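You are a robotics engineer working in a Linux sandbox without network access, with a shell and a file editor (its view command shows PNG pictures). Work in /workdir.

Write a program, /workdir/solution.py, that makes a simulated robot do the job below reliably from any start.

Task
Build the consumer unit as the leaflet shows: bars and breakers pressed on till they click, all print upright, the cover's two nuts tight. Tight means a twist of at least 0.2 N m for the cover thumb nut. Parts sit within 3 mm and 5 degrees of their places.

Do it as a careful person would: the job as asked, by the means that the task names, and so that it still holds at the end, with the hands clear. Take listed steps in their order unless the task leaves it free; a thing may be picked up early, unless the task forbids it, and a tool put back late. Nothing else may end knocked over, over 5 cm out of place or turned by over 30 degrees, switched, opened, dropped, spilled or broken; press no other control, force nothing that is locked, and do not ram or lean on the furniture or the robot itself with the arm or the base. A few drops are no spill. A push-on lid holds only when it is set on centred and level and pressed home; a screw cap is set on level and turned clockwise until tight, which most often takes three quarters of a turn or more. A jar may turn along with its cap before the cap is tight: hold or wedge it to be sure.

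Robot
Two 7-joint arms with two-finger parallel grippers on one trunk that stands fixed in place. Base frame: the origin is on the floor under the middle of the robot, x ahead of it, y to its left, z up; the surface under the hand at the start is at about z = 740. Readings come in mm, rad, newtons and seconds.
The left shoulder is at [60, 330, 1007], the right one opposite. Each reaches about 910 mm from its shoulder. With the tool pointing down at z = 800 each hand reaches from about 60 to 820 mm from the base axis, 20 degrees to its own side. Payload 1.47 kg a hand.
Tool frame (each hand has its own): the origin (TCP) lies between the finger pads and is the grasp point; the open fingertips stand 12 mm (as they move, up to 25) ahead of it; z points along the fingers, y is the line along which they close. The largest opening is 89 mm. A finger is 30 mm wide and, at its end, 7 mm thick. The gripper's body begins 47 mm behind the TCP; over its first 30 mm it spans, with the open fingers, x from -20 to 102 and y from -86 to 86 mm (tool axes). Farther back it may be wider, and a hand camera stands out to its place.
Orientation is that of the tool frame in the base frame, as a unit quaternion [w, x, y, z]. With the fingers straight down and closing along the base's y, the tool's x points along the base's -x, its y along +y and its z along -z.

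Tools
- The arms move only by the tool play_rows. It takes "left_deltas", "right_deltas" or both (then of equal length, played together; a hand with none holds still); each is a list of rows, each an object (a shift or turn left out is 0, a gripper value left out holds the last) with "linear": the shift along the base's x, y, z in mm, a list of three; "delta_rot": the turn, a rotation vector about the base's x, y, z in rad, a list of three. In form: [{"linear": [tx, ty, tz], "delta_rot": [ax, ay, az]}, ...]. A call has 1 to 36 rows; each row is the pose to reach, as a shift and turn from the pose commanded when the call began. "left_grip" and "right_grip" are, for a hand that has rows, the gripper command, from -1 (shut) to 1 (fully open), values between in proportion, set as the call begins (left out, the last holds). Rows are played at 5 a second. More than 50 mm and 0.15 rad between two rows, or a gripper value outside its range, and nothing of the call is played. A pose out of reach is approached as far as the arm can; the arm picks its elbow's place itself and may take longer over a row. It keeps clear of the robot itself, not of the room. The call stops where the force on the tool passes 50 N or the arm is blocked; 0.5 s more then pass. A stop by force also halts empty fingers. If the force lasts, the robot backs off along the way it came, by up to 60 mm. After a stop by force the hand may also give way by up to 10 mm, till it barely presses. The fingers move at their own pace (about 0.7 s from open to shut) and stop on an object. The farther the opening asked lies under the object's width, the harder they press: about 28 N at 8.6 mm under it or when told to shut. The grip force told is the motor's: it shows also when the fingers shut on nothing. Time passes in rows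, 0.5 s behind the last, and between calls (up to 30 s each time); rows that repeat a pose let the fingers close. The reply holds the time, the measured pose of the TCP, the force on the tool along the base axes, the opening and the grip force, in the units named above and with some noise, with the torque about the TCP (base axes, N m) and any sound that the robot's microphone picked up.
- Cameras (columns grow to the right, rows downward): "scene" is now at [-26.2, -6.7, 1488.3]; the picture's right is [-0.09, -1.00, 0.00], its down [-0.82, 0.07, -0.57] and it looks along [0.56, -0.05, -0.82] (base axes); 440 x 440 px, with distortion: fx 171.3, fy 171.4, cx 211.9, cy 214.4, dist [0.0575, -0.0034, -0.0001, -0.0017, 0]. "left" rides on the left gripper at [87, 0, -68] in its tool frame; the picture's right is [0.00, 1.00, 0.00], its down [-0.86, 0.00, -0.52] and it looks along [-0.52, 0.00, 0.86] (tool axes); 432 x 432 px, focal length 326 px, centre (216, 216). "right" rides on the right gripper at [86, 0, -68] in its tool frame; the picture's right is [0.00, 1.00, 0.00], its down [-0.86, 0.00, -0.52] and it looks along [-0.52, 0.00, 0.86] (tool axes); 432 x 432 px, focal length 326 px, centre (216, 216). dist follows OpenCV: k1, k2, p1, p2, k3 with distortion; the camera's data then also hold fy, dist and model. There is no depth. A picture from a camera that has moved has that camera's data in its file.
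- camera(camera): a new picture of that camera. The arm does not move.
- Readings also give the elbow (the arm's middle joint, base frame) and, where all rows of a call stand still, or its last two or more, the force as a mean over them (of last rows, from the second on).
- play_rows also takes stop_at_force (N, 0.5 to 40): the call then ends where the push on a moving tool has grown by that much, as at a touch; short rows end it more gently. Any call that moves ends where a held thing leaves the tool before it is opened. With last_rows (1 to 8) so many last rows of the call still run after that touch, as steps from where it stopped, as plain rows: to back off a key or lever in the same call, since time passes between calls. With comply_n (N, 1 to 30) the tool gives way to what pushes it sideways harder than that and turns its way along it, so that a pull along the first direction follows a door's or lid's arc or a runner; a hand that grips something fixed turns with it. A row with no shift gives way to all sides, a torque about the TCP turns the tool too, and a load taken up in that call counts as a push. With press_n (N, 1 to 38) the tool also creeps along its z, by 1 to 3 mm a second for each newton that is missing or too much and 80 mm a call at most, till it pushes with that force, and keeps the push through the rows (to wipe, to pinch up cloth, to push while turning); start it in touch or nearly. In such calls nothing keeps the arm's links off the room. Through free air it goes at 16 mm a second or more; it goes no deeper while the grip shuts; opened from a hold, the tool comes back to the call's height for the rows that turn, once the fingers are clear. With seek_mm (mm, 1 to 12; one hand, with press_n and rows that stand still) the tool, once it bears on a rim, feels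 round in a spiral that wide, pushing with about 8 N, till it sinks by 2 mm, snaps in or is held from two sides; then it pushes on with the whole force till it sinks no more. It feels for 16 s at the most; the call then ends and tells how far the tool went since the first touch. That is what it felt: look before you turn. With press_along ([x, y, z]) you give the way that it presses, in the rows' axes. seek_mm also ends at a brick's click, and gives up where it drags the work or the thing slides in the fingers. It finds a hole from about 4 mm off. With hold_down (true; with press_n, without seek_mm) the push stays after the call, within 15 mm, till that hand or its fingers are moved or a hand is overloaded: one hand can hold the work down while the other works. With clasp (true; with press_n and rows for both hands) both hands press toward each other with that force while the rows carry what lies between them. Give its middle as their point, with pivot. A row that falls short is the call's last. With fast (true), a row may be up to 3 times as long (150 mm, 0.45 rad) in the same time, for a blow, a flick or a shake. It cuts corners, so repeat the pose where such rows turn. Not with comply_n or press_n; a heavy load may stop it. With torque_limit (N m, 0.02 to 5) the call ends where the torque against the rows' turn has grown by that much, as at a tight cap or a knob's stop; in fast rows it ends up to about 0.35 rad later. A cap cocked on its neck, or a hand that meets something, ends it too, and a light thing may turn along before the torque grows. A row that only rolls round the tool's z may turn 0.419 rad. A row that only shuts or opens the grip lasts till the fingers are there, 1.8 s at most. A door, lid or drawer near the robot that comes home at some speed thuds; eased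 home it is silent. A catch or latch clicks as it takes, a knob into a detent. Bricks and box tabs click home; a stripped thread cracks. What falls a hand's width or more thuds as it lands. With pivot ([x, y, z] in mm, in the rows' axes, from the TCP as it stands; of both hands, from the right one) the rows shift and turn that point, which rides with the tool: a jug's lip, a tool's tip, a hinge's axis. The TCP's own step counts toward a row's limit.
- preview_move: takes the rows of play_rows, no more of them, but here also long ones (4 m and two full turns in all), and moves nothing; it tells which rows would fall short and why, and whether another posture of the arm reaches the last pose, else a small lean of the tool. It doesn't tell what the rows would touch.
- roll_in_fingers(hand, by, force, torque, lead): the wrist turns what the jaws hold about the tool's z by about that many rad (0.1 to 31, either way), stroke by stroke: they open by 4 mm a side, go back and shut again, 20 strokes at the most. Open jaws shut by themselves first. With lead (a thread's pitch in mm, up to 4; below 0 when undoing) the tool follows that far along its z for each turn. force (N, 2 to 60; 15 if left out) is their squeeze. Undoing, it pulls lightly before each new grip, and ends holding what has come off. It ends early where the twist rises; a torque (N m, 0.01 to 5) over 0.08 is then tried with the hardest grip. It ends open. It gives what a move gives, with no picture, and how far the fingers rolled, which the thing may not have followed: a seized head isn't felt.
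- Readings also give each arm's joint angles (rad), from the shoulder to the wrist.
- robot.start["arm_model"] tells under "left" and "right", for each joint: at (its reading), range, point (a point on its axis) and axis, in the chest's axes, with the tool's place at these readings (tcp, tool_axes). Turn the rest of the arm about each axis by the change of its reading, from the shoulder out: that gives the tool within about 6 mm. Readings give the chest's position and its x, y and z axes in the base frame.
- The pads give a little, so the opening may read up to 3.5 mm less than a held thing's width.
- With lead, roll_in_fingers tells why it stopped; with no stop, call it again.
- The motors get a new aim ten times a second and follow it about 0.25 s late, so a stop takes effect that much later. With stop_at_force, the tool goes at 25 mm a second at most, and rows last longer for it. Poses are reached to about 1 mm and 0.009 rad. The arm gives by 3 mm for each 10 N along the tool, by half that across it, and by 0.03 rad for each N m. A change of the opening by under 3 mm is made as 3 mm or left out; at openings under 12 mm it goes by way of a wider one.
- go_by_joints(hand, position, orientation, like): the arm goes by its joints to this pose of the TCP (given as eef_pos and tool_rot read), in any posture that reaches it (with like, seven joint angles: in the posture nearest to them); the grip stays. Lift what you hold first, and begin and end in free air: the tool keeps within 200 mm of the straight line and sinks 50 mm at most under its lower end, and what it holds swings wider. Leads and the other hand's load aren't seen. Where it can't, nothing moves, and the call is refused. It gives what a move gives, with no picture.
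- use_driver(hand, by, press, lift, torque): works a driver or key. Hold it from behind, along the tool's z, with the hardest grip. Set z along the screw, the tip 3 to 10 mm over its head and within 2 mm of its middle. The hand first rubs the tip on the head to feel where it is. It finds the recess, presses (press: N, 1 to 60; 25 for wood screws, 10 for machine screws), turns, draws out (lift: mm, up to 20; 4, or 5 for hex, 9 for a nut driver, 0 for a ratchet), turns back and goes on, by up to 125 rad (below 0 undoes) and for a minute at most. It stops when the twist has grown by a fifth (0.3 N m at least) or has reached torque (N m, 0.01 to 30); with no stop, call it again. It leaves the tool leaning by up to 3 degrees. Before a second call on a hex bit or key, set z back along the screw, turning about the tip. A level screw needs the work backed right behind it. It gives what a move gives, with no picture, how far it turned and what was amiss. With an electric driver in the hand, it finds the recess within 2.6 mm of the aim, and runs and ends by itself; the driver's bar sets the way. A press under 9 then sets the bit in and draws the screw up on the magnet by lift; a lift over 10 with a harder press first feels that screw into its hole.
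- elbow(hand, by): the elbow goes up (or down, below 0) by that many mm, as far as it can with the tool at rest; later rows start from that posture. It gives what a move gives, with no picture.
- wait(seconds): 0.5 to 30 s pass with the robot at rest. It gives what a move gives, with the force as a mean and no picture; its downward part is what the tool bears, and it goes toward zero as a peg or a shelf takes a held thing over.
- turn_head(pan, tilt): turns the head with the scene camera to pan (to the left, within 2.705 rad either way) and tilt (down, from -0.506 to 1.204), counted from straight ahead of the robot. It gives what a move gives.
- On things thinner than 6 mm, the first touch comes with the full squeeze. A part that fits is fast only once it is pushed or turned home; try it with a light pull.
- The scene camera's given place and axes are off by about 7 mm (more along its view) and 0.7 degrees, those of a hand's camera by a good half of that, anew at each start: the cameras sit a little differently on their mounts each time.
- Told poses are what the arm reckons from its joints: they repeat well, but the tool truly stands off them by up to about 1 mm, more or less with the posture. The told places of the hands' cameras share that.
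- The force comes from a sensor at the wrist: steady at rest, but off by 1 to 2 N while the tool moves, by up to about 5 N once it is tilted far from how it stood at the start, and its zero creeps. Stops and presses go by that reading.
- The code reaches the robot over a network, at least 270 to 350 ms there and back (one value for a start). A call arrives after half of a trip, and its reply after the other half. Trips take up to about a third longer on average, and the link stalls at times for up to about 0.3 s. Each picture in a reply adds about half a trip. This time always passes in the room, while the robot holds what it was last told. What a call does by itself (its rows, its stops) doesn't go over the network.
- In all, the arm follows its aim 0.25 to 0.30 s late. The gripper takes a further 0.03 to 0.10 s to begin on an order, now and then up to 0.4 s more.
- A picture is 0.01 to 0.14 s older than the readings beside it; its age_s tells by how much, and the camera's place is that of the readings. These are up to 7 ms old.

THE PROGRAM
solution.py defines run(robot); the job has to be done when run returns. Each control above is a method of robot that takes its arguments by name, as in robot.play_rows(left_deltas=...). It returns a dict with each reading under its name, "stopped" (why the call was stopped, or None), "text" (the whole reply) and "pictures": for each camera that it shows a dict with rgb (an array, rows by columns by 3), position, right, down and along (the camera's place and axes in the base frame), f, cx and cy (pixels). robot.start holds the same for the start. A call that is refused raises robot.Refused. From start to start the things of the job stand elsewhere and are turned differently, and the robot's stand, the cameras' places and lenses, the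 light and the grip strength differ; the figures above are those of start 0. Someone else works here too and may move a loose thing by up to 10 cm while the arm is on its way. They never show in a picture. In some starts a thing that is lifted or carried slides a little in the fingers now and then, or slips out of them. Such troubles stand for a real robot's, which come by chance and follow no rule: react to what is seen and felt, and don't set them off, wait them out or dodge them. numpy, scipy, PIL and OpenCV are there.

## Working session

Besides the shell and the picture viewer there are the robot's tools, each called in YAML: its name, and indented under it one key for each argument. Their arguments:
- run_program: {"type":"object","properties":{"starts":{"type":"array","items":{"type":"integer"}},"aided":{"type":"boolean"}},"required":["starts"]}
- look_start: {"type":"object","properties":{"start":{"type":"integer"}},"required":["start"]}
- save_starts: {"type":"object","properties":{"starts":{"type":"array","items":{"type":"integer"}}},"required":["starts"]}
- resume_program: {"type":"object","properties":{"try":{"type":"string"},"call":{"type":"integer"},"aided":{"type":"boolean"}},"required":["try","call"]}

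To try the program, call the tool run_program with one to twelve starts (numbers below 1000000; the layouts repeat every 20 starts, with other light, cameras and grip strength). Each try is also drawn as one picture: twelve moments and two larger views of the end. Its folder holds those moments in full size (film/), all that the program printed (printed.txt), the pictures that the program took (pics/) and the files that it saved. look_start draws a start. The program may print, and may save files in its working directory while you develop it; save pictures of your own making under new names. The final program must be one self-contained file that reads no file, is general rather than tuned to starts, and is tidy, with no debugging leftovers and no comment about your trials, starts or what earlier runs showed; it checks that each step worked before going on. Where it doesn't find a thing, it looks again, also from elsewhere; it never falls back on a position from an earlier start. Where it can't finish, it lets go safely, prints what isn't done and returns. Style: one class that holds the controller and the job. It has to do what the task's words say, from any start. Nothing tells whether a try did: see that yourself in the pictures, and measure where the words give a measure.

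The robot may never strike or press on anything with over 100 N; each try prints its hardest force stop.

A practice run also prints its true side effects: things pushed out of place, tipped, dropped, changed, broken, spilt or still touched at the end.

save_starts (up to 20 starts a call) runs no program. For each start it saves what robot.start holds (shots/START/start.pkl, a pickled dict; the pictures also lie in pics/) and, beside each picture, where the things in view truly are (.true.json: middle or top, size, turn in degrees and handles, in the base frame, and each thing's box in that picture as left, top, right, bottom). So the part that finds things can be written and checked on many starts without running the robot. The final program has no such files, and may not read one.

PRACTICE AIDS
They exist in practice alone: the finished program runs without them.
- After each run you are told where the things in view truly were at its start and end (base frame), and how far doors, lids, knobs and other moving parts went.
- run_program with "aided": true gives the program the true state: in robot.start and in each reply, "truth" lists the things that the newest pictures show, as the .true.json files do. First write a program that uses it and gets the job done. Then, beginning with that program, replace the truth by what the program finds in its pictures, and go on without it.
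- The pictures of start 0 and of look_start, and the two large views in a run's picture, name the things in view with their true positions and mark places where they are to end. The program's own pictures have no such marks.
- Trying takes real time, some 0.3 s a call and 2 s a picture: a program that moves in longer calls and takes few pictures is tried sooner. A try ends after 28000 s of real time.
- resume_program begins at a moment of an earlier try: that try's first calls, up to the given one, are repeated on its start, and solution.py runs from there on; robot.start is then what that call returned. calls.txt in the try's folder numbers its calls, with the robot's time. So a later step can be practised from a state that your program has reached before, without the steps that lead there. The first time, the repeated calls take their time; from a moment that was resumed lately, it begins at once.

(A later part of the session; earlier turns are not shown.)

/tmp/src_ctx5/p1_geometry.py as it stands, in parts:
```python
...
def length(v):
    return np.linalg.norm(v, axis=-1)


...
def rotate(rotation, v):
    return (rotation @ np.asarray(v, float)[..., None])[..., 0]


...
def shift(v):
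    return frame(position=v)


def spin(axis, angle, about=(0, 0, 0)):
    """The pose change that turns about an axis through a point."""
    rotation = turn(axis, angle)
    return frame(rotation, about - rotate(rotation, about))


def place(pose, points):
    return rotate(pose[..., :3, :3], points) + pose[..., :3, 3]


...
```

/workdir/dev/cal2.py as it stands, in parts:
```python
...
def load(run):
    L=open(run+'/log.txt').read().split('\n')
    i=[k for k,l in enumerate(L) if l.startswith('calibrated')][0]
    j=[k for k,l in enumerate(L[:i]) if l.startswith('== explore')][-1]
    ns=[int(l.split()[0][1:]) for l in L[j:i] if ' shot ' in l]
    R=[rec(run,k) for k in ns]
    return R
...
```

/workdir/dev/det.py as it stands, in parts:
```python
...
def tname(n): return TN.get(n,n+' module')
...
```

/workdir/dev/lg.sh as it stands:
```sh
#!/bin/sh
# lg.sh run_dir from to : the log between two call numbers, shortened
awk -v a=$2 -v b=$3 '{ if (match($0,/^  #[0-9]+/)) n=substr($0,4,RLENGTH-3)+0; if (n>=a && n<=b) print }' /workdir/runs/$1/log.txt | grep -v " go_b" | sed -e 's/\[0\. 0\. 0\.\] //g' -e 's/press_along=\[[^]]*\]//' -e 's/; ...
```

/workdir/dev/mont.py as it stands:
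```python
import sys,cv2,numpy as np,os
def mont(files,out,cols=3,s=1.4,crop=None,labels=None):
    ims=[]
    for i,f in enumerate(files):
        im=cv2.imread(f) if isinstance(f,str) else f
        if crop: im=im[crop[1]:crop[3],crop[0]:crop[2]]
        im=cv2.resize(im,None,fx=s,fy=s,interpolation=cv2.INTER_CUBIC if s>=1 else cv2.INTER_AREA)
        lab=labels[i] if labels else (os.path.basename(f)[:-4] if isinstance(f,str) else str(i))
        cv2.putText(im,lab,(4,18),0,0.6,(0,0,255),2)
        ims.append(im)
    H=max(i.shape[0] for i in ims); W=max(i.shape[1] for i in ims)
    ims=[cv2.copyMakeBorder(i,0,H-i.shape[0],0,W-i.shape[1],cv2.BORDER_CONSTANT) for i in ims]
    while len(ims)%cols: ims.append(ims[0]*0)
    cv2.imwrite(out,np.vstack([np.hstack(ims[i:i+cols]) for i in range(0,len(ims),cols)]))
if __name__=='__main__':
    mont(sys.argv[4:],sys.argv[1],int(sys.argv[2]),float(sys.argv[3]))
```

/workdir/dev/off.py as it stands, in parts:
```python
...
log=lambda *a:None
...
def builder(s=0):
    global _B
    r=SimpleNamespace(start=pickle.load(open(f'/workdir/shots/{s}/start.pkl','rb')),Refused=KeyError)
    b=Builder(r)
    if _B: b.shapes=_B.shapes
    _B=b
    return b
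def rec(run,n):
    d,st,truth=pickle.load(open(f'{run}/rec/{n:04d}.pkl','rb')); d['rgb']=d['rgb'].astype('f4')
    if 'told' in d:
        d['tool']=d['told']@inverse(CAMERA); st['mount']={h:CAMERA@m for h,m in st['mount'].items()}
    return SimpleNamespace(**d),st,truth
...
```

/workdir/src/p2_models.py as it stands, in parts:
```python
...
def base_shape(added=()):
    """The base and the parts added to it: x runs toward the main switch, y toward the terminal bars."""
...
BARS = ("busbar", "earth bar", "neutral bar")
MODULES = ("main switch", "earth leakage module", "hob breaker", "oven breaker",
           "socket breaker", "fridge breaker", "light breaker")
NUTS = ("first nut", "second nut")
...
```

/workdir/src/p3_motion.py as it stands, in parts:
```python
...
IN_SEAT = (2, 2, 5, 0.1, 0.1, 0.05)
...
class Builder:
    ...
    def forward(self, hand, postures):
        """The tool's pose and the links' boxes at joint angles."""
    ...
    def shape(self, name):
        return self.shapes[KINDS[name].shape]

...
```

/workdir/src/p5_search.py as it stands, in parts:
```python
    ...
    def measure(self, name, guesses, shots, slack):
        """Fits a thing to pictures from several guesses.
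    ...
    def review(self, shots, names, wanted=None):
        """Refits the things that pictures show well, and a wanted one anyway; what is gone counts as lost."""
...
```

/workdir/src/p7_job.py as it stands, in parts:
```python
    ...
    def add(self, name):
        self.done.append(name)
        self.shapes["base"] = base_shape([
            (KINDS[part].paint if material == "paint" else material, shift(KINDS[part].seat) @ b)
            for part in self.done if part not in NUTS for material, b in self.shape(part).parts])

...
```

```bash
cd /workdir/dev; cat > /tmp/g.py <<'EOF'
import sys; sys.path.insert(0,'/workdir/dev')
from off import *
b=builder(); n=0; OK=[]
for hand,q0,q,res,qo,dt,tag in pickle.load(open(f'/workdir/runs/023_start0/go.pkl','rb')):
    path=np.linspace(q0,q,21); T=b.forward(hand,path)[0]; P=T[:,:3,3]
    dev=length(P-np.linspace(P[0],P[-1],21)).max(); sink=P[[0,-1],2].min()-P[:,2].min()
    d=-1 if res is None else abs(res-q).max(); n+=1
    if d<0 or d>.3: print('%.2f'%d,tag,'dev %.0f sink %.0f'%(dev,sink),q,P[-1].round(0),'' if res is None else res)
    else: OK.append(q)
OK=np.array(OK); print(n,len(OK),(OK[:,5]<-.5).sum(),((OK[:,5]<-.5)&(abs(OK[:,1])<.12)).sum())
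EOF
python /tmp/g.py
```

```text
3.14  dev 96 sink 0 [ 0.41  0.31  0.19  2.52 -0.31 -1.46  1.63] [ 461.   29. 1096.] [ 0.83 -0.23 -0.2   2.57  2.83  1.01 -1.37]
1.61  dev 94 sink 29 [ 0.84  0.02  0.04  2.66 -0.29 -0.97 -0.02] [ 341.  120. 1059.] [-0.54  0.53  1.65  2.68  0.1  -0.93 -0.73]
3.14  dev 121 sink 0 [ 0.34 -0.04  0.13  2.36 -0.44 -1.23  0.2 ] [ 466.    2. 1288.] [ 0.11 -0.49  0.4   2.37  2.7   0.91 -2.64]
1.43  dev 159 sink 63 [ 1.58 -0.21 -0.15  2.82 -0.13 -0.96  0.  ] [  97.  152. 1105.] [ 3.01 -0.84 -1.16  2.77  0.45 -1.1  -1.04]
1.67  dev 179 sink 90 [ 0.63  0.02 -0.14  2.48 -0.19 -0.84  0.02] [ 546.  -22. 1122.] [ 1.71  1.06 -1.81  2.35 -0.57 -1.26  1.3 ]
3.11  dev 214 sink 2 [ 0.91  0.25 -0.12  2.59 -0.06 -1.34 -0.05] [ 429.   64. 1068.] [-0.37 -0.57  1.17  2.56  3.05  0.87 -2.65]
1.43  dev 193 sink 22 [ 0.81  0.14  0.79  2.62  1.36 -1.46 -0.  ] [ 307.   -4. 1054.] [-0.17 -1.28  1.43  2.44  2.8  -0.28 -1.05]
3.15  dev 304 sink 151 [ 1.32  0.08 -0.35  2.66 -0.35 -1.46  0.11] [ 256.  119. 1147.] [ 0.62 -0.53  0.41  2.69  2.8   0.99 -2.7 ]
3.14  dev 119 sink 0 [ 0.7   0.26  0.09  2.41 -0.48 -1.46  0.12] [ 356.  124. 1153.] [-0.86  0.96  1.88  2.41  2.66  0.65  2.6 ]
3.04  dev 140 sink 0 [ 0.99 -0.05  0.    2.6  -0.22 -1.15  0.06] [ 299.  134. 1173.] [ 0.14 -0.67  0.83  2.51  2.82  0.78 -2.43]
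3.14  dev 97 sink 0 [ 0.44 -0.05  0.3   2.74 -0.14 -1.42  1.55] [ 380.   14. 1174.] [ 0.64 -0.61  0.14  2.7   3.    0.84 -1.46]
2.65  dev 168 sink 7 [ 0.89 -0.3  -0.27  2.96 -0.21 -1.17 -0.11] [ 379.  -43. 1130.] [ 1.6  -1.2  -0.95  2.78 -2.86  0.54  1.88]
1.03  dev 127 sink 0 [ 0.77  0.48 -0.12  2.72 -0.1  -1.46 -0.04] [437.  -8. 932.] [-0.2   0.72  0.91  2.73 -0.07 -1.41 -0.65]
0.37  dev 12 sink 0 [ 1.14 -0.03 -0.12  2.92 -0.12 -1.09  0.13] [ 274.   77. 1006.] [ 0.78 -0.03  0.24  2.92 -0.13 -1.09  0.13]
3.13  dev 127 sink 0 [ 1.03  0.09  0.01  2.6   0.69 -1.46  2.47] [ 428.  -21. 1146.] [ 0.21 -0.59  0.65  2.63 -2.42  0.8  -0.66]
2.63  dev 95 sink 1 [ 0.73 -0.21 -0.02  2.74 -0.25 -1.09  0.11] [ 382.   31. 1174.] [ 1.9  -1.05 -0.98  2.56 -2.88  0.55  2.04]
3.16  dev 121 sink 3 [ 0.77  0.31  0.21  2.25 -0.26 -1.22  0.04] [ 357.  203. 1159.] [-0.34 -0.34  1.27  2.28  2.9   0.94 -2.65]
0.36 back dev 139 sink 0 [ 0.69  0.02 -0.14  1.84  0.05  1.05  0.5 ] [ 515.  -40. 1053.] [0.34 0.02 0.22 1.84 0.04 1.04 0.5 ]
-1.00  dev 112 sink 28 [ 0.49  0.12 -0.14  2.96 -0.31 -1.31  0.09] [ 437. -107.  982.] 
1.25  dev 322 sink 71 [ 1.16  0.24 -0.07  2.93 -0.21 -1.46  0.05] [214.  85. 974.] [ 2.31  0.81 -1.32  2.88 -0.25 -1.62  0.8 ]
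3.10  dev 99 sink 0 [ 0.51  0.07  0.25  2.64 -0.26 -1.29 -0.07] [ 386.   68. 1127.] [-0.14 -0.67  0.91  2.62  2.85  0.93 -2.54]
2.95  dev 107 sink 0 [ 1.    0.02  0.21  2.49 -0.01 -1.1   1.6 ] [ 254.  190. 1181.] [ 0.05 -0.68  1.03  2.38  2.94  0.69 -0.78]
2.59  dev 203 sink 0 [ 1.01  0.36  0.07  2.08  0.47 -0.99  2.37] [ 468.  188. 1140.] [ 2.28  1.07 -1.66  1.92  3.06  0.36  0.7 ]
3.04  dev 176 sink 0 [ 0.73 -0.15  0.65  2.45  1.1  -1.46 -0.18] [ 332.  -14. 1262.] [ 0.61 -0.81  0.5   2.59 -1.94  0.87  2.79]
1.47  dev 19 sink 0 [ 0.57  0.57  0.14  2.45 -0.58 -1.46 -0.03] [377. 113. 982.] [-0.52  1.59  1.43  2.63 -0.22 -0.85 -1.51]
3.17  dev 195 sink 35 [ 0.82  0.22 -0.09  2.57 -0.3  -1.46  0.12] [ 396.   72. 1116.] [ 2.02 -0.79 -1.18  2.55  2.87  0.76  2.64]
1.42  dev 164 sink 0 [-0.81 -1.4   0.25  2.88  0.87  0.55 -1.11] [ 348. -475. 1177.] [ 0.29 -1.04 -0.1   2.54  2.1  -0.76 -2.53]
-1.00  dev 249 sink 46 [-0.78 -0.59  0.03  2.35 -0.05  1.78  0.02] [ 201. -480. 1034.] 
1.19  dev 276 sink 15 [ 0.69 -0.01  0.63  2.87  1.54 -1.46 -0.02] [ 359. -184. 1041.] [-0.27 -1.19  1.54  2.74  2.38 -0.41 -0.66]
3.15  dev 128 sink 0 [ 0.76  0.4   0.21  1.89 -0.4  -1.07 -0.15] [ 380.  255. 1243.] [ 2.8  -0.46 -1.6   1.89  2.75  0.63  2.68]
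3.18  dev 107 sink 0 [ 0.7  -0.18  0.02  2.57 -0.25 -1.25  0.09] [ 377.   34. 1271.] [ 1.16 -0.63 -0.3   2.48  2.93  0.7   3.06]
2.97  dev 272 sink 29 [ 0.9  -0.05 -0.16  2.77 -0.14 -1.19 -0.13] [ 398.   27. 1108.] [-0.19 -0.83  0.95  2.67  2.83  0.77 -2.41]
2.49  dev 82 sink 0 [ 0.51 -1.29  0.33  2.01 -0.08  1.32  0.84] [ 135. -152. 1385.] [ 3.   -0.74 -0.03  1.85 -1.51  2.66  1.85]
2.29  dev 249 sink 137 [ 1.44  0.15  0.14  2.72  0.57 -1.26  2.45] [ 196.  144. 1030.] [ 0.04 -1.44  1.46  2.57  2.86  0.43  1.13]
1.22  dev 90 sink 3 [-0.4  -1.22  0.07  2.88  0.78  0.27 -1.12] [ 386. -453. 1188.] [ 0.74 -1.15 -0.29  2.59  1.79 -0.87 -2.34]
3.01  dev 78 sink 0 [ 1.19  0.07 -0.15  2.49 -0.12 -1.1   0.03] [ 314.  171. 1152.] [-0.03 -0.56  1.02  2.38  2.9   0.71 -2.5 ]
3.18  dev 148 sink 0 [ 1.4   0.18  0.09  2.45  0.72 -1.28  2.39] [ 274.  162. 1121.] [ 0.61 -0.35  0.67  2.46 -2.41  0.74 -0.79]
3.10  dev 131 sink 22 [ 1.13 -0.1  -0.1   2.96 -0.2  -1.46  0.12] [ 233.   55. 1110.] [ 0.76 -0.83  0.36  2.9   2.9   0.77 -2.59]
1.39  dev 110 sink 24 [ 1.22  0.3  -0.13  2.34 -0.22 -0.99 -0.11] [ 293.  243. 1061.] [ 2.18  1.06 -1.52  2.25 -0.37 -1.25  0.99]
3.13  dev 323 sink 0 [ 1.34  0.02 -0.05  2.75 -0.11 -1.46  0.01] [ 165.  131. 1142.] [ 0.57 -0.75  0.73  2.74  3.01  0.91 -2.57]
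1.48  dev 190 sink 0 [ 0.66 -0.14  0.82  2.67  1.25 -1.19 -0.06] [ 329.   -1. 1108.] [-0.16 -1.26  1.26  2.47  2.73 -0.11 -1.15]
1.60  dev 299 sink 204 [ 1.17 -0.22  0.19  2.79 -0.23 -1.25  1.47] [  93.  128. 1187.] [ 2.78 -0.65 -1.1   2.81  0.03 -1.2   0.7 ]
1.92  dev 92 sink 12 [ 0.78 -0.06  0.1   2.69 -0.21 -1.02 -0.09] [ 351.   99. 1105.] [ 2.7  -1.09 -1.26  2.64  0.42 -1.15 -1.49]
-1.00  dev 120 sink 47 [ 0.15  0.16  0.42  2.96 -0.22 -1.45  0.23] [ 397.  -55. 1008.] 
2.79  dev 262 sink 0 [ 0.53 -0.14  0.2   2.29 -0.22 -0.66  1.59] [ 455.   97. 1264.] [-0.2  -0.44  0.89  2.04  2.57  0.36 -0.86]
3.14  dev 145 sink 0 [ 0.85 -0.    0.12  2.51 -0.42 -1.37  1.53] [ 249.  136. 1231.] [ 1.   -0.49  0.06  2.53  2.72  0.93 -1.45]
1.45  dev 91 sink 14 [ 1.55  0.21 -0.8   2.89 -0.26 -1.46  0.59] [ 338.   26. 1020.] [ 2.58 -1.25 -1.52  2.92  0.1  -1.34 -0.84]
1.66  dev 153 sink 30 [ 1.05  0.15  0.08  2.19 -0.32 -0.79 -0.06] [ 266.  272. 1181.] [ 0.02  0.92  1.74  2.17  0.43 -0.84 -1.54]
-1.00  dev 151 sink 2 [ 0.62 -0.2   0.23  2.94 -0.3  -1.17  1.44] [ 289.   48. 1084.] 
0.33  dev 209 sink 0 [ 0.94 -0.05 -0.15  0.73 -0.58  2.09  2.3 ] [ 387. -200. 1439.] [ 0.6  -0.05  0.14  0.73 -0.54  2.08  2.29]
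1.83  dev 66 sink 0 [ 0.75 -0.35  0.14  2.83 -0.34 -0.9   1.66] [ 284.   80. 1135.] [ 2.58 -1.04 -1.    2.77  0.62 -1.1   0.15]
-1.00  dev 156 sink 0 [ 1.17 -0.15  0.07  2.64 -0.25 -1.38 -0.15] [ 146.  126. 1248.] 
1.06  dev 149 sink 5 [ 1.31  0.12 -0.03  2.96 -0.03 -1.33  0.16] [179.  96. 987.] [ 2.33  0.24 -1.09  2.96 -0.1  -1.34  0.38]
2.06  dev 98 sink 11 [ 0.65  0.01  0.31  2.56 -0.31 -0.92 -0.01] [ 315.  161. 1102.] [ 2.25  0.98 -1.75  2.44 -0.56 -1.33  1.08]
3.14  dev 166 sink 0 [ 0.18  0.38 -0.16  2.21 -0.54 -1.23  0.24] [ 653. -175. 1112.] [-0.12 -0.02  0.25  2.26  2.6   0.87 -2.8 ]
0.57 back dev 122 sink 8 [ 0.69  0.02 -0.14  1.84  0.05  1.05  0.5 ] [ 515.  -40. 1053.] [0.13 0.02 0.43 1.84 0.03 1.05 0.51]
-1.00  dev 247 sink 0 [ 1.42 -0.49  0.68  2.62  1.28 -1.3   0.13] [  81.   11. 1277.] 
260 203 69 25
```

```bash
cd /workdir/dev; cat > /tmp/g.py <<'EOF'
import sys; sys.path.insert(0,'/workdir/dev')
from off import *
b=builder(); R=[]
for f in ['023_start0','022_start0','022_start1','022_start2']:
  for hand,q0,q,res,qo,dt,tag in pickle.load(open(f'/workdir/runs/{f}/go.pkl','rb')):
    T,links=b.forward(hand,q); d=-1 if res is None else abs(res-q).max()
    R.append((d<0 or d>.7,T[2,2],q[5],q[1],q[3],T[2,3],*(T[:3,3]-230*T[:3,2]),d))
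R=np.array(R); bad=R[:,0]>0
for k,name in enumerate('tz q6 q2 q4 z wx wy wz'.split(),1):
    print(name,'bad',np.percentile(R[bad,k],[0,5,25,50,75,95,100]),'ok',np.percentile(R[~bad,k],[0,5,25,50,75,95,100]))
F=R[R[:,2]<-.3]
for lo,hi in [(-1,-.5),(-.5,-.35),(-.35,-.2),(-.2,-.1),(-.1,0),(0,.1),(.1,.3),(.3,1)]:
    m=(F[:,1]>=lo)&(F[:,1]<hi); print('tz',lo,hi,m.sum(),F[m,0].sum())
for lo,hi in [(-1.7,-1.3),(-1.3,-1.15),(-1.15,-1),(-1,-.85),(-.85,-.7),(-.7,-.3)]:
    m=(F[:,2]>=lo)&(F[:,2]<hi); print('q6',lo,hi,m.sum(),F[m,0].sum())
EOF
python /tmp/g.py
```

```text
tz bad [-0.92 -0.28 -0.08 -0.04  0.18  0.37  0.42] ok [-1.   -1.   -0.97 -0.68 -0.36 -0.03  0.79]
q6 bad [-1.46 -1.46 -1.4  -1.19 -1.08  0.18  1.78] ok [-1.46 -1.22 -0.93  0.65  1.06  1.77  2.37]
q2 bad [-1.4  -0.58 -0.12  0.08  0.16  0.37  0.57] ok [-1.48 -0.9  -0.2   0.07  0.24  0.65  1.22]
q4 bad [1.89 2.19 2.49 2.66 2.75 2.96 2.96] ok [0.73 1.28 1.9  2.31 2.66 2.83 2.96]
z bad [ 931.55  982.83 1056.92 1110.1  1173.5  1270.36 1385.07] ok [ 854.76  892.71  937.37 1005.78 1055.4  1240.65 1595.7 ]
wx bad [-59.9   86.66 163.65 233.62 266.09 320.81 457.49] ok [ 77.68 180.12 236.21 359.35 475.2  588.69 746.33]
wy bad [-530.2  -288.54 -155.02 -129.78  -77.81   21.32   47.13] ok [-700.25 -486.94 -267.48 -122.07  -75.94   59.51  223.47]
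wz bad [ 969.89 1024.24 1071.96 1093.82 1144.53 1252.   1483.12] ok [ 972.21 1000.4  1045.3  1171.44 1269.48 1340.51 1633.83]
tz -1 -0.5 31 0.0
tz -0.5 -0.35 54 0.0
tz -0.35 -0.2 80 1.0
tz -0.2 -0.1 15 7.0
tz -0.1 0 25 21.0
tz 0 0.1 12 7.0
tz 0.1 0.3 27 15.0
tz 0.3 1 14 8.0
q6 -1.7 -1.3 42 22.0
q6 -1.3 -1.15 58 22.0
q6 -1.15 -1 53 5.0
q6 -1 -0.85 53 7.0
q6 -0.85 -0.7 22 2.0
q6 -0.7 -0.3 30 1.0
```

```bash
cd /workdir; W=220 dev/lg.sh 021_start79 636 660; grep -h "press_n" runs/021*/log.txt | grep "stopped in" | sed -e 's/press_along=\[[^]]*\]//' -e 's/stops so far[^|]*|//' | cut -c1-330 | head -12
```

```text
 #636 shot right
 measure base 1 score 0.799 share 0.677 moved [-0.17 -0.25 -0.16 -0. 0. 0.05]
 measure hob breaker 1 score 0.728 share 1.000 moved [ 0.59 0.99 4.67 0.63 -0.49 -0.02]
 #637 t1220 r play 1x right_grip=-1.0 -> [532.0, -12.3, 869.0] F [0.5, 0.65, -0.06] T [-0.12, 0.08, 0.02] w 0.0
 #638 t1222 r play 3x [ 0.6 0.7 -14.7] [-0.004 -0.001 0.005] -> [533.0, -11.6, 854.4] F [0.3, 0.4, 0.0] T [-0.08, 0.06, 0.02] w 0.0
 #639 t1224 r play 8x [ -0.4 0. -22.1] [ 0.006 0.001 -0.003] stop_at_force=4 -> [532.4, -11.5, 840.3] F [0.0, 0.6, -0.1] T [-0.12, 0.03, 0.02] w 0.000 STOP7 touch
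 #640 t1226 r play 6x [ 0.2 -0. 0. ] press_n=6 -> [534.2, -10.8, 839.8] F [0.24, -0.17, 6.28] T [-0.16, 0.08, 0.01] w 0.0
 #641 t1229 r play 9x [-2.2 -1.3 0. ] press_n=10 -> [533.2, -11.2, 839.4] F [0.47, -0.45, 9.68] T [-0.14, 0.12, 0.04] w 0.0
 #642 t1232 r play 8x [-1.4 -1.2 0. ] press_n=14 -> [532.2, -12.3, 838.5] F [-0.19, -0.84, 13.84] T [-0.22, 0.19, 0.0] w 0.0
 #643 t1234 r play 6x [-0.4 0. 0. ] press_n=18 -> [532.1, -12.0, 838.3] F [-0.87, -1.75, 17.66] T [-0.27, 0.22, 0.0] w 0.0
 #644 t1236 r play 6x [-0.4 -0.6 0. ] press_n=22 -> [532.4, -11.7, 837.6] F [-0.98, -0.66, 20.97] T [-0.25, 0.25, -0.05] w 0.0
 #645 t1238 r play 7x [-0.8 -0.6 0. ] press_n=26 -> [532.3, -11.8, 837.5] F [-2.77, -1.92, 25.81] T [-0.25, 0.28, -0.03] w 0.0
 #646 t1240 r play 8x [-1.3 -1. 0. ] press_n=30 -> [532.1, -12.5, 836.8] F [-3.42, -2.52, 30.05] T [-0.26, 0.33, -0.03] w 0.0
 #647 t1243 r play 8x [-1.4 -0.4 0. ] press_n=34 -> [531.6, -12.7, 836.5] F [-3.88, -4.19, 34.03] T [-0.23, 0.33, 0.02] w 0.0
 #648 t1245 r play 7x [-1. -0.6 0. ] press_n=38 -> [531.5, -12.8, 836.6] F [-4.21, -4.47, 37.46] T [-0.15, 0.31, 0.01] w 0.0
 -- wiggle right
 #649 t1247 r play 36x [-0. -0. 0.] [ 0. 0. -0.] press_n=38 pivot=-> [531.5, -12.6, 834.0] F [0.4, 0.7, 0.2] T [-0.13, 0.05, 0.01] w 0.000 heard: snap | 61 N | STOP3 the force on the tool passed its limit at 61 N (the re
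 pressed 38 True height -0.3
 #650 t1250 r play 10x [ 2.9 1.9 -0. ] press_n=25.33 -> [539.6, -10.3, 835.0] F [-4.04, -5.53, 24.54] T [-0.28, 0.21, 0.04] w 0.000 61 N
 #651 t1252 r play 10x [ 2.9 1.9 -0. ] press_n=12.67 -> [539.9, -10.0, 835.1] F [-2.79, -5.24, 12.85] T [-0.23, 0.14, 0.04] w 0.000 61 N
 #652 t1255 r play 10x [ 2.9 1.9 -0. ] press_n=1.9 -> [540.2, -6.4, 835.5] F [-0.55, -0.65, 2.21] T [-0.08, 0.12, 0.01] w 0.000 61 N
 #653 t1257 r play 3x [ 0. 0. 35.] -> [540.6, -6.4, 870.6] F [0.2, 0.4, 0.2] T [-0.08, 0.05, 0.01] w 0.000 61 N
 #654 t1258 r play 1x right_grip=0.12 -> [540.6, -6.3, 870.2] F [0.37, 0.45, 0.15] T [-0.07, 0.05, 0.01] w 50.000 61 N
 #656 shot right
 measure base 1 score 0.833 share 0.668 moved [-0.16 0.03 -0.1 -0. -0. 0. ]
 measure hob breaker 1 score 0.512 share 0.966 moved [ 0.23 0.2 -0.45 -0.24 0.24 -0.56]
DONE hob breaker t 1259.6
== pick @656 oven breaker []
 plan left w 80.000 lean 0.000 tip [-3.65 0. 6.5 ] cpu 1.3
 #657 t1263 l play 1x left_grip=1.0 -> [360.2, 469.8, 1040.0] F [0.08, -0.18, -0.41] T [0.0, -0.01, 0.06] w 88.800 61 N
 #660 shot left
  #688 t1247 l play 8x [-1.4  0.6  0. ] [0. 0. 0.] press_n=26  -> [509.6, -63.1, 834.1] F [0.3, 0.0, 0.3] T [-0.01, 0.06, -0.01] w 0.000  heard: snap |  stopped in row 3 (left hand): the force on the tool passed its limit at 50 N (the readings are from after the stop); the commanded pose is now the measured one
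  #767 t1546 r play 36x [-0. -0.  0.] [ 0.  0. -0.] press_n=38  pivot=[0. 0. 0.] -> [571.3, -101.9, 836.5] F [0.8, 0.2, 1.5] T [-0.02, 0.14, 0.0] w 0.000   stopped in row 36 (right hand): the arm was blocked; the commanded pose is now the measured one
  #835 t1678 r play 7x [-0.6 -1.2  0. ] [0. 0. 0.] press_n=30  -> [541.0, -109.8, 834.4] F [0.2, -0.4, 2.4] T [0.06, 0.18, 0.0] w 0.000  heard: snap |  stopped in row 2 (right hand): the force on the tool passed its limit at 50 N (the readings are from after the stop); the commanded pose is now the measured one
  #586 t1099 r play 6x [-0.4 -0.4  0. ] [0. 0. 0.] press_n=26  -> [509.5, -83.0, 834.2] F [-0.19, -0.35, 25.22] T [-0.04, -0.16, 0.01] w 0.000  heard: snap |  stopped in row 6 (right hand): the force on the tool passed its limit at 50 N (the readings are from after the stop); the commanded pose is now the measured one
  #748 t1394 r play 36x [-0. -0.  0.] [ 0.  0. -0.] press_n=38  pivot=[0. 0. 0.] -> [517.2, 52.3, 834.1] F [-1.0, 0.4, 0.8] T [-0.05, -0.13, 0.02] w 0.000  heard: snap |  stopped in row 3 (right hand): the force on the tool passed its limit at 65 N (the readings are from after the stop); the commanded pose is now the measured on
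  #368 t671 l play 8x [-1.1  1.1  0. ] [0. 0. 0.] press_n=26  -> [450.9, -67.0, 833.8] F [-0.3, 0.1, 0.4] T [-0.03, -0.05, 0.0] w 0.000  heard: snap |  stopped in row 3 (left hand): the force on the tool passed its limit at 50 N (the readings are from after the stop); the commanded pose is now the measured one
  #599 t1112 r play 9x [-1.7 -1.3  0. ] [0. 0. 0.] press_n=34  -> [492.5, 10.8, 834.7] F [-0.74, -4.5, 41.24] T [-0.09, 0.04, -0.01] w 5.700  heard: snap |  stopped in row 6 (right hand): the force on the tool passed its limit at 57 N (the readings are from after the stop); the commanded pose is now the measured one
  #694 t1293 l play 7x [-1.2  0.6  0. ] [0. 0. 0.] press_n=34  -> [491.9, 31.4, 833.7] F [0.8, 0.1, 0.0] T [0.0, 0.14, 0.01] w 0.000  heard: snap |  stopped in row 3 (left hand): the force on the tool passed its limit at 50 N (the readings are from after the stop); the commanded pose is now the measured one
  #553 t1006 r play 8x [-1.9 -0.8  0. ] [0. 0. 0.] press_n=26  -> [545.9, -166.2, 834.2] F [4.71, 3.09, 19.94] T [-0.06, 0.14, -0.01] w 0.000  heard: snap |  stopped in row 5 (right hand): the force on the tool passed its limit at 50 N (the readings are from after the stop); the commanded pose is now the measured one
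  #754 t1352 r play 8x [-1.6 -0.4  0. ] [0. 0. 0.] press_n=34  -> [530.6, -115.6, 834.3] F [-1.1, -0.6, 3.2] T [-0.1, 0.17, -0.04] w 0.000  heard: snap |  stopped in row 3 (right hand): the force on the tool passed its limit at 50 N (the readings are from after the stop); the commanded pose is now the measured one
  #730 t1347 r play 8x [-1.7 -0.2  0. ] [0. 0. 0.] press_n=34  -> [517.1, -142.5, 833.7] F [1.35, -3.44, 34.27] T [-0.04, -0.03, -0.03] w 0.000  heard: snap |  stopped in row 5 (right hand): the force on the tool passed its limit at 50 N (the readings are from after the stop); the commanded pose is now the measured one
  #634 t1118 r play 7x [-1.1 -0.1  0. ] [0. 0. 0.] press_n=26  -> [508.7, 28.6, 834.0] F [-0.1, -0.1, 0.5] T [-0.01, 0.1, -0.01] w 0.000  heard: snap |  stopped in row 2 (right hand): the force on the tool passed its limit at 50 N (the readings are from after the stop); the commanded pose is now the measured one
```

```bash
cd /workdir/dev; cat > insp.py <<'EOF'
"""insp.py prefix: refits every inspected part from several guesses and compares with the truth"""
from off import *
from det import tname
import re
b=builder(); out=[]
def guesses(name,seat):
    g=[seat@shift(r*Z) for r in (0,3,6)]
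    if name in MODULES: g+=[seat@shift(5*Z)@spin(Y,a) for a in (-0.2,-0.35)]
    return g
for run in sorted(glob.glob('/workdir/runs/%s*'%sys.argv[1])):
    L=open(run+'/log.txt').read().split('\n'); name=None; pressed=False
    for l in L:
        if l.startswith('=='):
            m=re.match(r'== fasten @(\d+) (.*) \[',l); name=m and m.group(2); pressed=False
        if l.startswith('    pressed'): pressed=l.split()[2]
        if name and ' shot ' in l:
            n=int(l.split()[0][1:]); shot,st,truth=rec(run,n)
            b.__dict__.update(st); d=b.done; b.done=[]; b.shapes['base']=base_shape()
            if d: b.done=d[:-1]; b.add(d[-1])
            b.review([shot],['base'],'base')
            if 'base' not in b.poses: continue
            seat=b.poses['base']@b.placed[name]; sh=b.shape(name)
            pose,score,share=b.measure(name,guesses(name,seat),[shot],IN_SEAT)
            mid=np.array([0,0,{'cover':10.5}.get(name,8 if name in NUTS else 13.5 if name in BARS else 35)])
            off=rotate(b.poses['base'][:3,:3].T,place(pose,mid)-place(seat,mid)); tilt=np.degrees(np.arccos(np.clip(pose[2,2],-1,1)))
            t=min([t for t in truth if t['name']==tname(name)],key=lambda t:length(np.array(t['centre'])-seat[:3,3]),default=None)
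            if not t: continue
            c=rotate(b.poses['base'][:3,:3].T,np.array(t['centre'])-place(seat,mid))
            out.append((run[-2:],n,name,pressed,score,share,off,tilt,c,t['tilt']))
pickle.dump(out,open('/tmp/insp.pkl','wb'))
EOF
time python insp.py 021; cat > /tmp/i2.py <<'EOF'
import pickle,numpy as np
np.set_printoptions(precision=1,suppress=True,linewidth=200)
O=pickle.load(open('/tmp/insp.pkl','rb'))
for grp,f in (('bars',lambda n:'bar' in n),('mod',lambda n:'break' in n or 'main' in n or 'leak' in n),('cover',lambda n:n=='cover'),('nut',lambda n:'nut' in n)):
  for pr in (False,'True','False'):
    S=[o for o in O if f(o[2]) and o[3]==pr]
    if not S: continue
    E=np.array([np.r_[100*o[4],o[6]-o[8],o[7]-o[9],o[6],o[7]] for o in S])
    print(grp,pr,len(S),'score,err xyz,err tilt,off,tilt'); print(np.percentile(E,[0,5,50,95,100],axis=0))
    for o,e in zip(S,E):
        if e[0]<48 or abs(e[1:3]).max()>2.5 or abs(e[3]+.7)>2.5 or abs(e[4])>4: print('   ',o[:3],'%.2f'%o[4],o[6],'%.0f'%o[7],o[8],o[9])
EOF
python /tmp/i2.py
```

```text
bars False 33 score,err xyz,err tilt,off,tilt
[[67.2 -2.3 -1.3 -4.5  0.2 -1.8 -0.5 -2.5  0.2]
 [68.6 -1.6 -0.8 -3.7  0.3 -1.4 -0.4 -1.6  0.3]
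 [80.8 -0.9 -0.  -1.9  0.8 -0.5 -0.2  0.2  0.8]
 [88.2  1.3  0.8 -0.8  1.4  0.6  0.3  1.1  1.4]
 [91.1  2.   1.  -0.3  2.2  2.   0.4  1.4  2.2]]
    ('61', 137, 'earth bar') 0.86 [-1.8  0.4 -2.1] 1 [0.5 0.8 2. ] 0
    ('72', 172, 'earth bar') 0.77 [-1.2  0.  -1.2] 1 [0.3 0.4 2.1] 0
    ('72', 241, 'neutral bar') 0.71 [-1.6 -0.1 -1.3] 1 [0.1 0.9 2.1] 0
    ('79', 266, 'neutral bar') 0.91 [ 2.  -0.1 -2.5] 1 [-0.  -0.5  2. ] 0
bars True 33 score,err xyz,err tilt,off,tilt
[[65.4 -1.7 -1.  -4.1  0.3 -1.3 -0.2 -3.2  0.3]
 [67.8 -1.5 -0.8 -3.6  0.4 -1.  -0.2 -2.6  0.4]
 [80.6 -0.9  0.  -2.   0.8 -0.4  0.  -1.   0.8]
 [88.9  1.2  0.9 -1.   1.5  0.5  0.2 -0.   1.5]
 [90.2  2.1  1.  -0.8  1.9  1.1  0.3  0.3  1.9]]
    ('61', 152, 'earth bar') 0.89 [-1.3 -0.  -3.2] 1 [ 0.3 -0.4  1. ] 0
    ('64', 308, 'neutral bar') 0.67 [-0.9 -0.2 -1.6] 2 [ 0.4 -0.7  1.7] 0
    ('72', 254, 'neutral bar') 0.71 [-1.2  0.1 -2.4] 1 [0.  1.  1.1] 0
    ('79', 282, 'neutral bar') 0.89 [ 1.1  0.1 -2.8] 1 [-0.9  0.1  0.9] 0
mod False 98 score,err xyz,err tilt,off,tilt
[[  9.7  -2.8  -1.2  -5.1 -84.7 -14.7  -1.3  -1.6   0.1]
 [ 52.6  -1.9  -0.9  -3.2  -1.3 -13.1  -0.9  -1.    0.5]
 [ 71.1  -0.8  -0.   -1.7   0.   -1.    0.1   2.7   1.4]
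 [ 76.    2.    0.7   0.7   2.9   0.6   1.2   4.7  20. ]
 [ 79.2  49.5   1.1  12.9  19.6   2.    1.7   5.4  23.4]]
    ('60', 611, 'oven breaker') 0.72 [-1.7  0.4  0.3] 2 [0.6 1.2 3.5] 0
    ('61', 825, 'hob breaker') 0.63 [-2.8  0.   1.2] 2 [-0.   0.9  5.7] 1
    ('64', 587, 'hob breaker') 0.71 [-2.   0.2 -0.6] 2 [-0.1  1.1  4.5] 0
    ('66', 470, 'hob breaker') 0.65 [-2.9  0.4  1. ] 2 [-0.8  0.5  4.8] 1
    ('72', 414, 'earth leakage module') 0.10 [1.  0.8 0.8] 5 [-48.5   0.9 -12.1] 90
    ('72', 586, 'hob breaker') 0.70 [-0.8  0.1  1.4] 1 [1.2 1.  5. ] 2
    ('79', 396, 'earth leakage module') 0.54 [-10.7  -0.1   3.5] 23 [-11.5  -0.1   3.7] 16
    ('79', 422, 'earth leakage module') 0.47 [-14.   -0.9   5.2] 20 [-17.1  -0.3  -0.3] 0
    ('79', 448, 'earth leakage module') 0.45 [-14.2  -1.    5. ] 19 [-17.8  -0.2  -0.3] 0
    ('79', 501, 'earth leakage module') 0.47 [-14.7  -0.8   5.4] 20 [-18.   -0.1  -0.3] 0
    ('79', 528, 'earth leakage module') 0.45 [-14.7  -0.9   5.2] 19 [-18.   -0.9  -0.3] 0
mod True 70 score,err xyz,err tilt,off,tilt
[[59.3 -2.9 -1.6 -5.4 -0.5 -3.6 -0.7 -4.7  0.2]
 [65.5 -1.6 -1.2 -3.7 -0.2 -1.9 -0.5 -2.7  0.5]
 [72.3 -0.8 -0.  -1.9  1.  -0.5  0.1 -1.3  1.2]
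 [76.6  0.9  0.7 -0.7  1.8  0.5  0.7 -0.8  2.5]
 [79.5  1.6  0.9 -0.3  2.1  1.   0.9 -0.1  7.8]]
    ('61', 842, 'hob breaker') 0.65 [-2.  -0.7 -4.7] 3 [0.3 0.5 0.7] 1
    ('64', 375, 'main switch') 0.59 [ 0.   0.2 -1.9] 1 [ 1.1 -0.6  1.4] 0
    ('64', 676, 'oven breaker') 0.77 [-0.7  0.1 -2. ] 1 [-0.2  1.1  1.5] 0
    ('70', 482, 'hob breaker') 0.73 [-2.4 -0.6 -3.7] 2 [-0.8 -0.2  0.3] 1
    ('72', 602, 'hob breaker') 0.68 [-2.3 -0.6 -4.3] 2 [0.6 1.1 0.9] 1
    ('75', 507, 'hob breaker') 0.72 [-1.9 -0.4 -3.2] 2 [ 0.5 -0.1  0.7] 1
mod False 23 score,err xyz,err tilt,off,tilt
[[  0.   -1.2  -2.   -4.6  -0.9 -14.6  -2.   -5.    0. ]
 [  0.   -0.9  -0.8  -3.1  -0.6 -14.1  -1.2  -2.7   0. ]
 [ 54.5   2.1   0.1   0.3   1.2  -3.3  -0.1   0.    1.3]
 [ 74.3  17.8   0.8   4.5  18.2   0.    0.2   4.2  18.2]
 [ 78.4  17.9   1.    5.   19.1   0.    0.6   4.8  19.1]]
    ('61', 571, 'main switch') 0.00 [0. 0. 0.] 0 [-2.1 -0.2 -0.4] 0
    ('61', 574, 'main switch') 0.65 [-1.   0.   1.6] 1 [-2.1 -0.2 -0.4] 0
    ('61', 590, 'main switch') 0.51 [-0.9 -0.6  2.6] 2 [-2.1 -0.2 -0.4] 0
    ('61', 593, 'main switch') 0.00 [0. 0. 0.] 0 [-2.6 -0.3 -0.3] 0
    ('64', 474, 'earth leakage module') 0.54 [-14.6  -1.3  -2.8] 7 [-16.6  -0.4   0.4] 0
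    ('79', 418, 'earth leakage module') 0.44 [-14.   -0.9   4.8] 19 [-17.1  -0.4  -0.2] 0
    ('79', 444, 'earth leakage module') 0.45 [-14.1  -0.4   4.3] 19 [-17.8  -0.3  -0.3] 0
    ('79', 470, 'earth leakage module') 0.39 [-13.6  -0.1   0.2] 14 [-17.8  -0.1  -0.3] 0
    ('79', 474, 'earth leakage module') 0.53 [-8.  -0.9  3.4] 14 [-17.4  -0.4  -0.4] 0
    ('79', 478, 'earth leakage module') 0.41 [-0.1  0.2  0. ] 1 [-18.    0.1  -0.4] 0
    ('79', 488, 'earth leakage module') 0.68 [-12.3   0.6   1.3] 8 [-17.3  -0.3  -0.4] 0
    ('79', 491, 'earth leakage module') 0.78 [-12.4  -2.   -5. ] 6 [-18.    0.   -0.4] 0
    ('79', 494, 'earth leakage module') 0.00 [0. 0. 0.] 0 [-17.8  -0.1  -0.3] 0
    ('79', 497, 'earth leakage module') 0.00 [0. 0. 0.] 0 [-17.8  -0.1  -0.3] 0
    ('79', 524, 'earth leakage module') 0.40 [-13.7  -0.3  -0.2] 13 [-18.1  -0.7  -0.4] 0
cover False 9 score,err xyz,err tilt,off,tilt
[[50.5 -2.  -0.8 -1.5  0.1 -1.3 -1.1 -1.2  0.1]
 [55.5 -1.6 -0.8 -1.3  0.1 -1.3 -1.  -1.   0.1]
 [69.5 -0.5 -0.3 -0.   0.3 -0.3 -0.   0.1  0.3]
 [79.1  0.4  0.3  1.3  0.8  0.5  0.4  1.3  0.8]
 [79.9  0.4  0.5  1.4  0.9  0.7  0.4  1.3  0.9]]
nut False 18 score,err xyz,err tilt,off,tilt
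[[56.5 -3.9 -0.7 -4.1  1.4 -3.3 -0.9 -3.5  1.4]
 [57.8 -3.1 -0.6 -3.9  1.5 -2.5 -0.8 -3.4  1.5]
 [70.7 -0.9 -0.1 -2.1  3.  -0.4 -0.1 -1.5  3. ]
 [79.6  2.2  0.8  0.1  6.   2.3  0.6  0.7  6. ]
 [81.   2.4  0.8  1.6  8.   2.9  0.6  2.1  8. ]]
    ('60', 925, 'first nut') 0.79 [-0.9  0.3 -0.7] 6 [ 0.4 -0.2  0.5] 0
    ('61', 1174, 'first nut') 0.79 [-3.3 -0.4 -3.5] 2 [ 0.6 -0.3  0.5] 0
    ('63', 992, 'second nut') 0.70 [-1.4 -0.3 -1.6] 5 [ 0.6 -0.1  0.9] 0
    ('64', 1034, 'second nut') 0.79 [-1.9  0.5 -2.5] 4 [-0.   0.6  1.1] 0
    ('66', 833, 'first nut') 0.78 [ 2.9 -0.5 -3.3] 3 [ 0.7 -1.3  0.5] 0
    ('71', 918, 'first nut') 0.67 [ 1.1 -0.9 -1. ] 5 [ 0.7 -0.7  0.3] 0
    ('72', 942, 'first nut') 0.69 [ 0.2 -0.1  2.1] 8 [0.7 0.4 0.5] 0
    ('72', 1048, 'second nut') 0.75 [-2.4 -0.6 -3.4] 3 [0.6 0.1 0.5] 0
    ('75', 838, 'first nut') 0.69 [ 1.4 -0.2 -1.7] 4 [0.5 0.2 0.5] 0
    ('75', 951, 'second nut') 0.81 [-2.  -0.  -2.9] 2 [ 0.6 -0.1  0.5] 0
real	2m20.937s
user	2m16.467s
sys	0m1.814s
```

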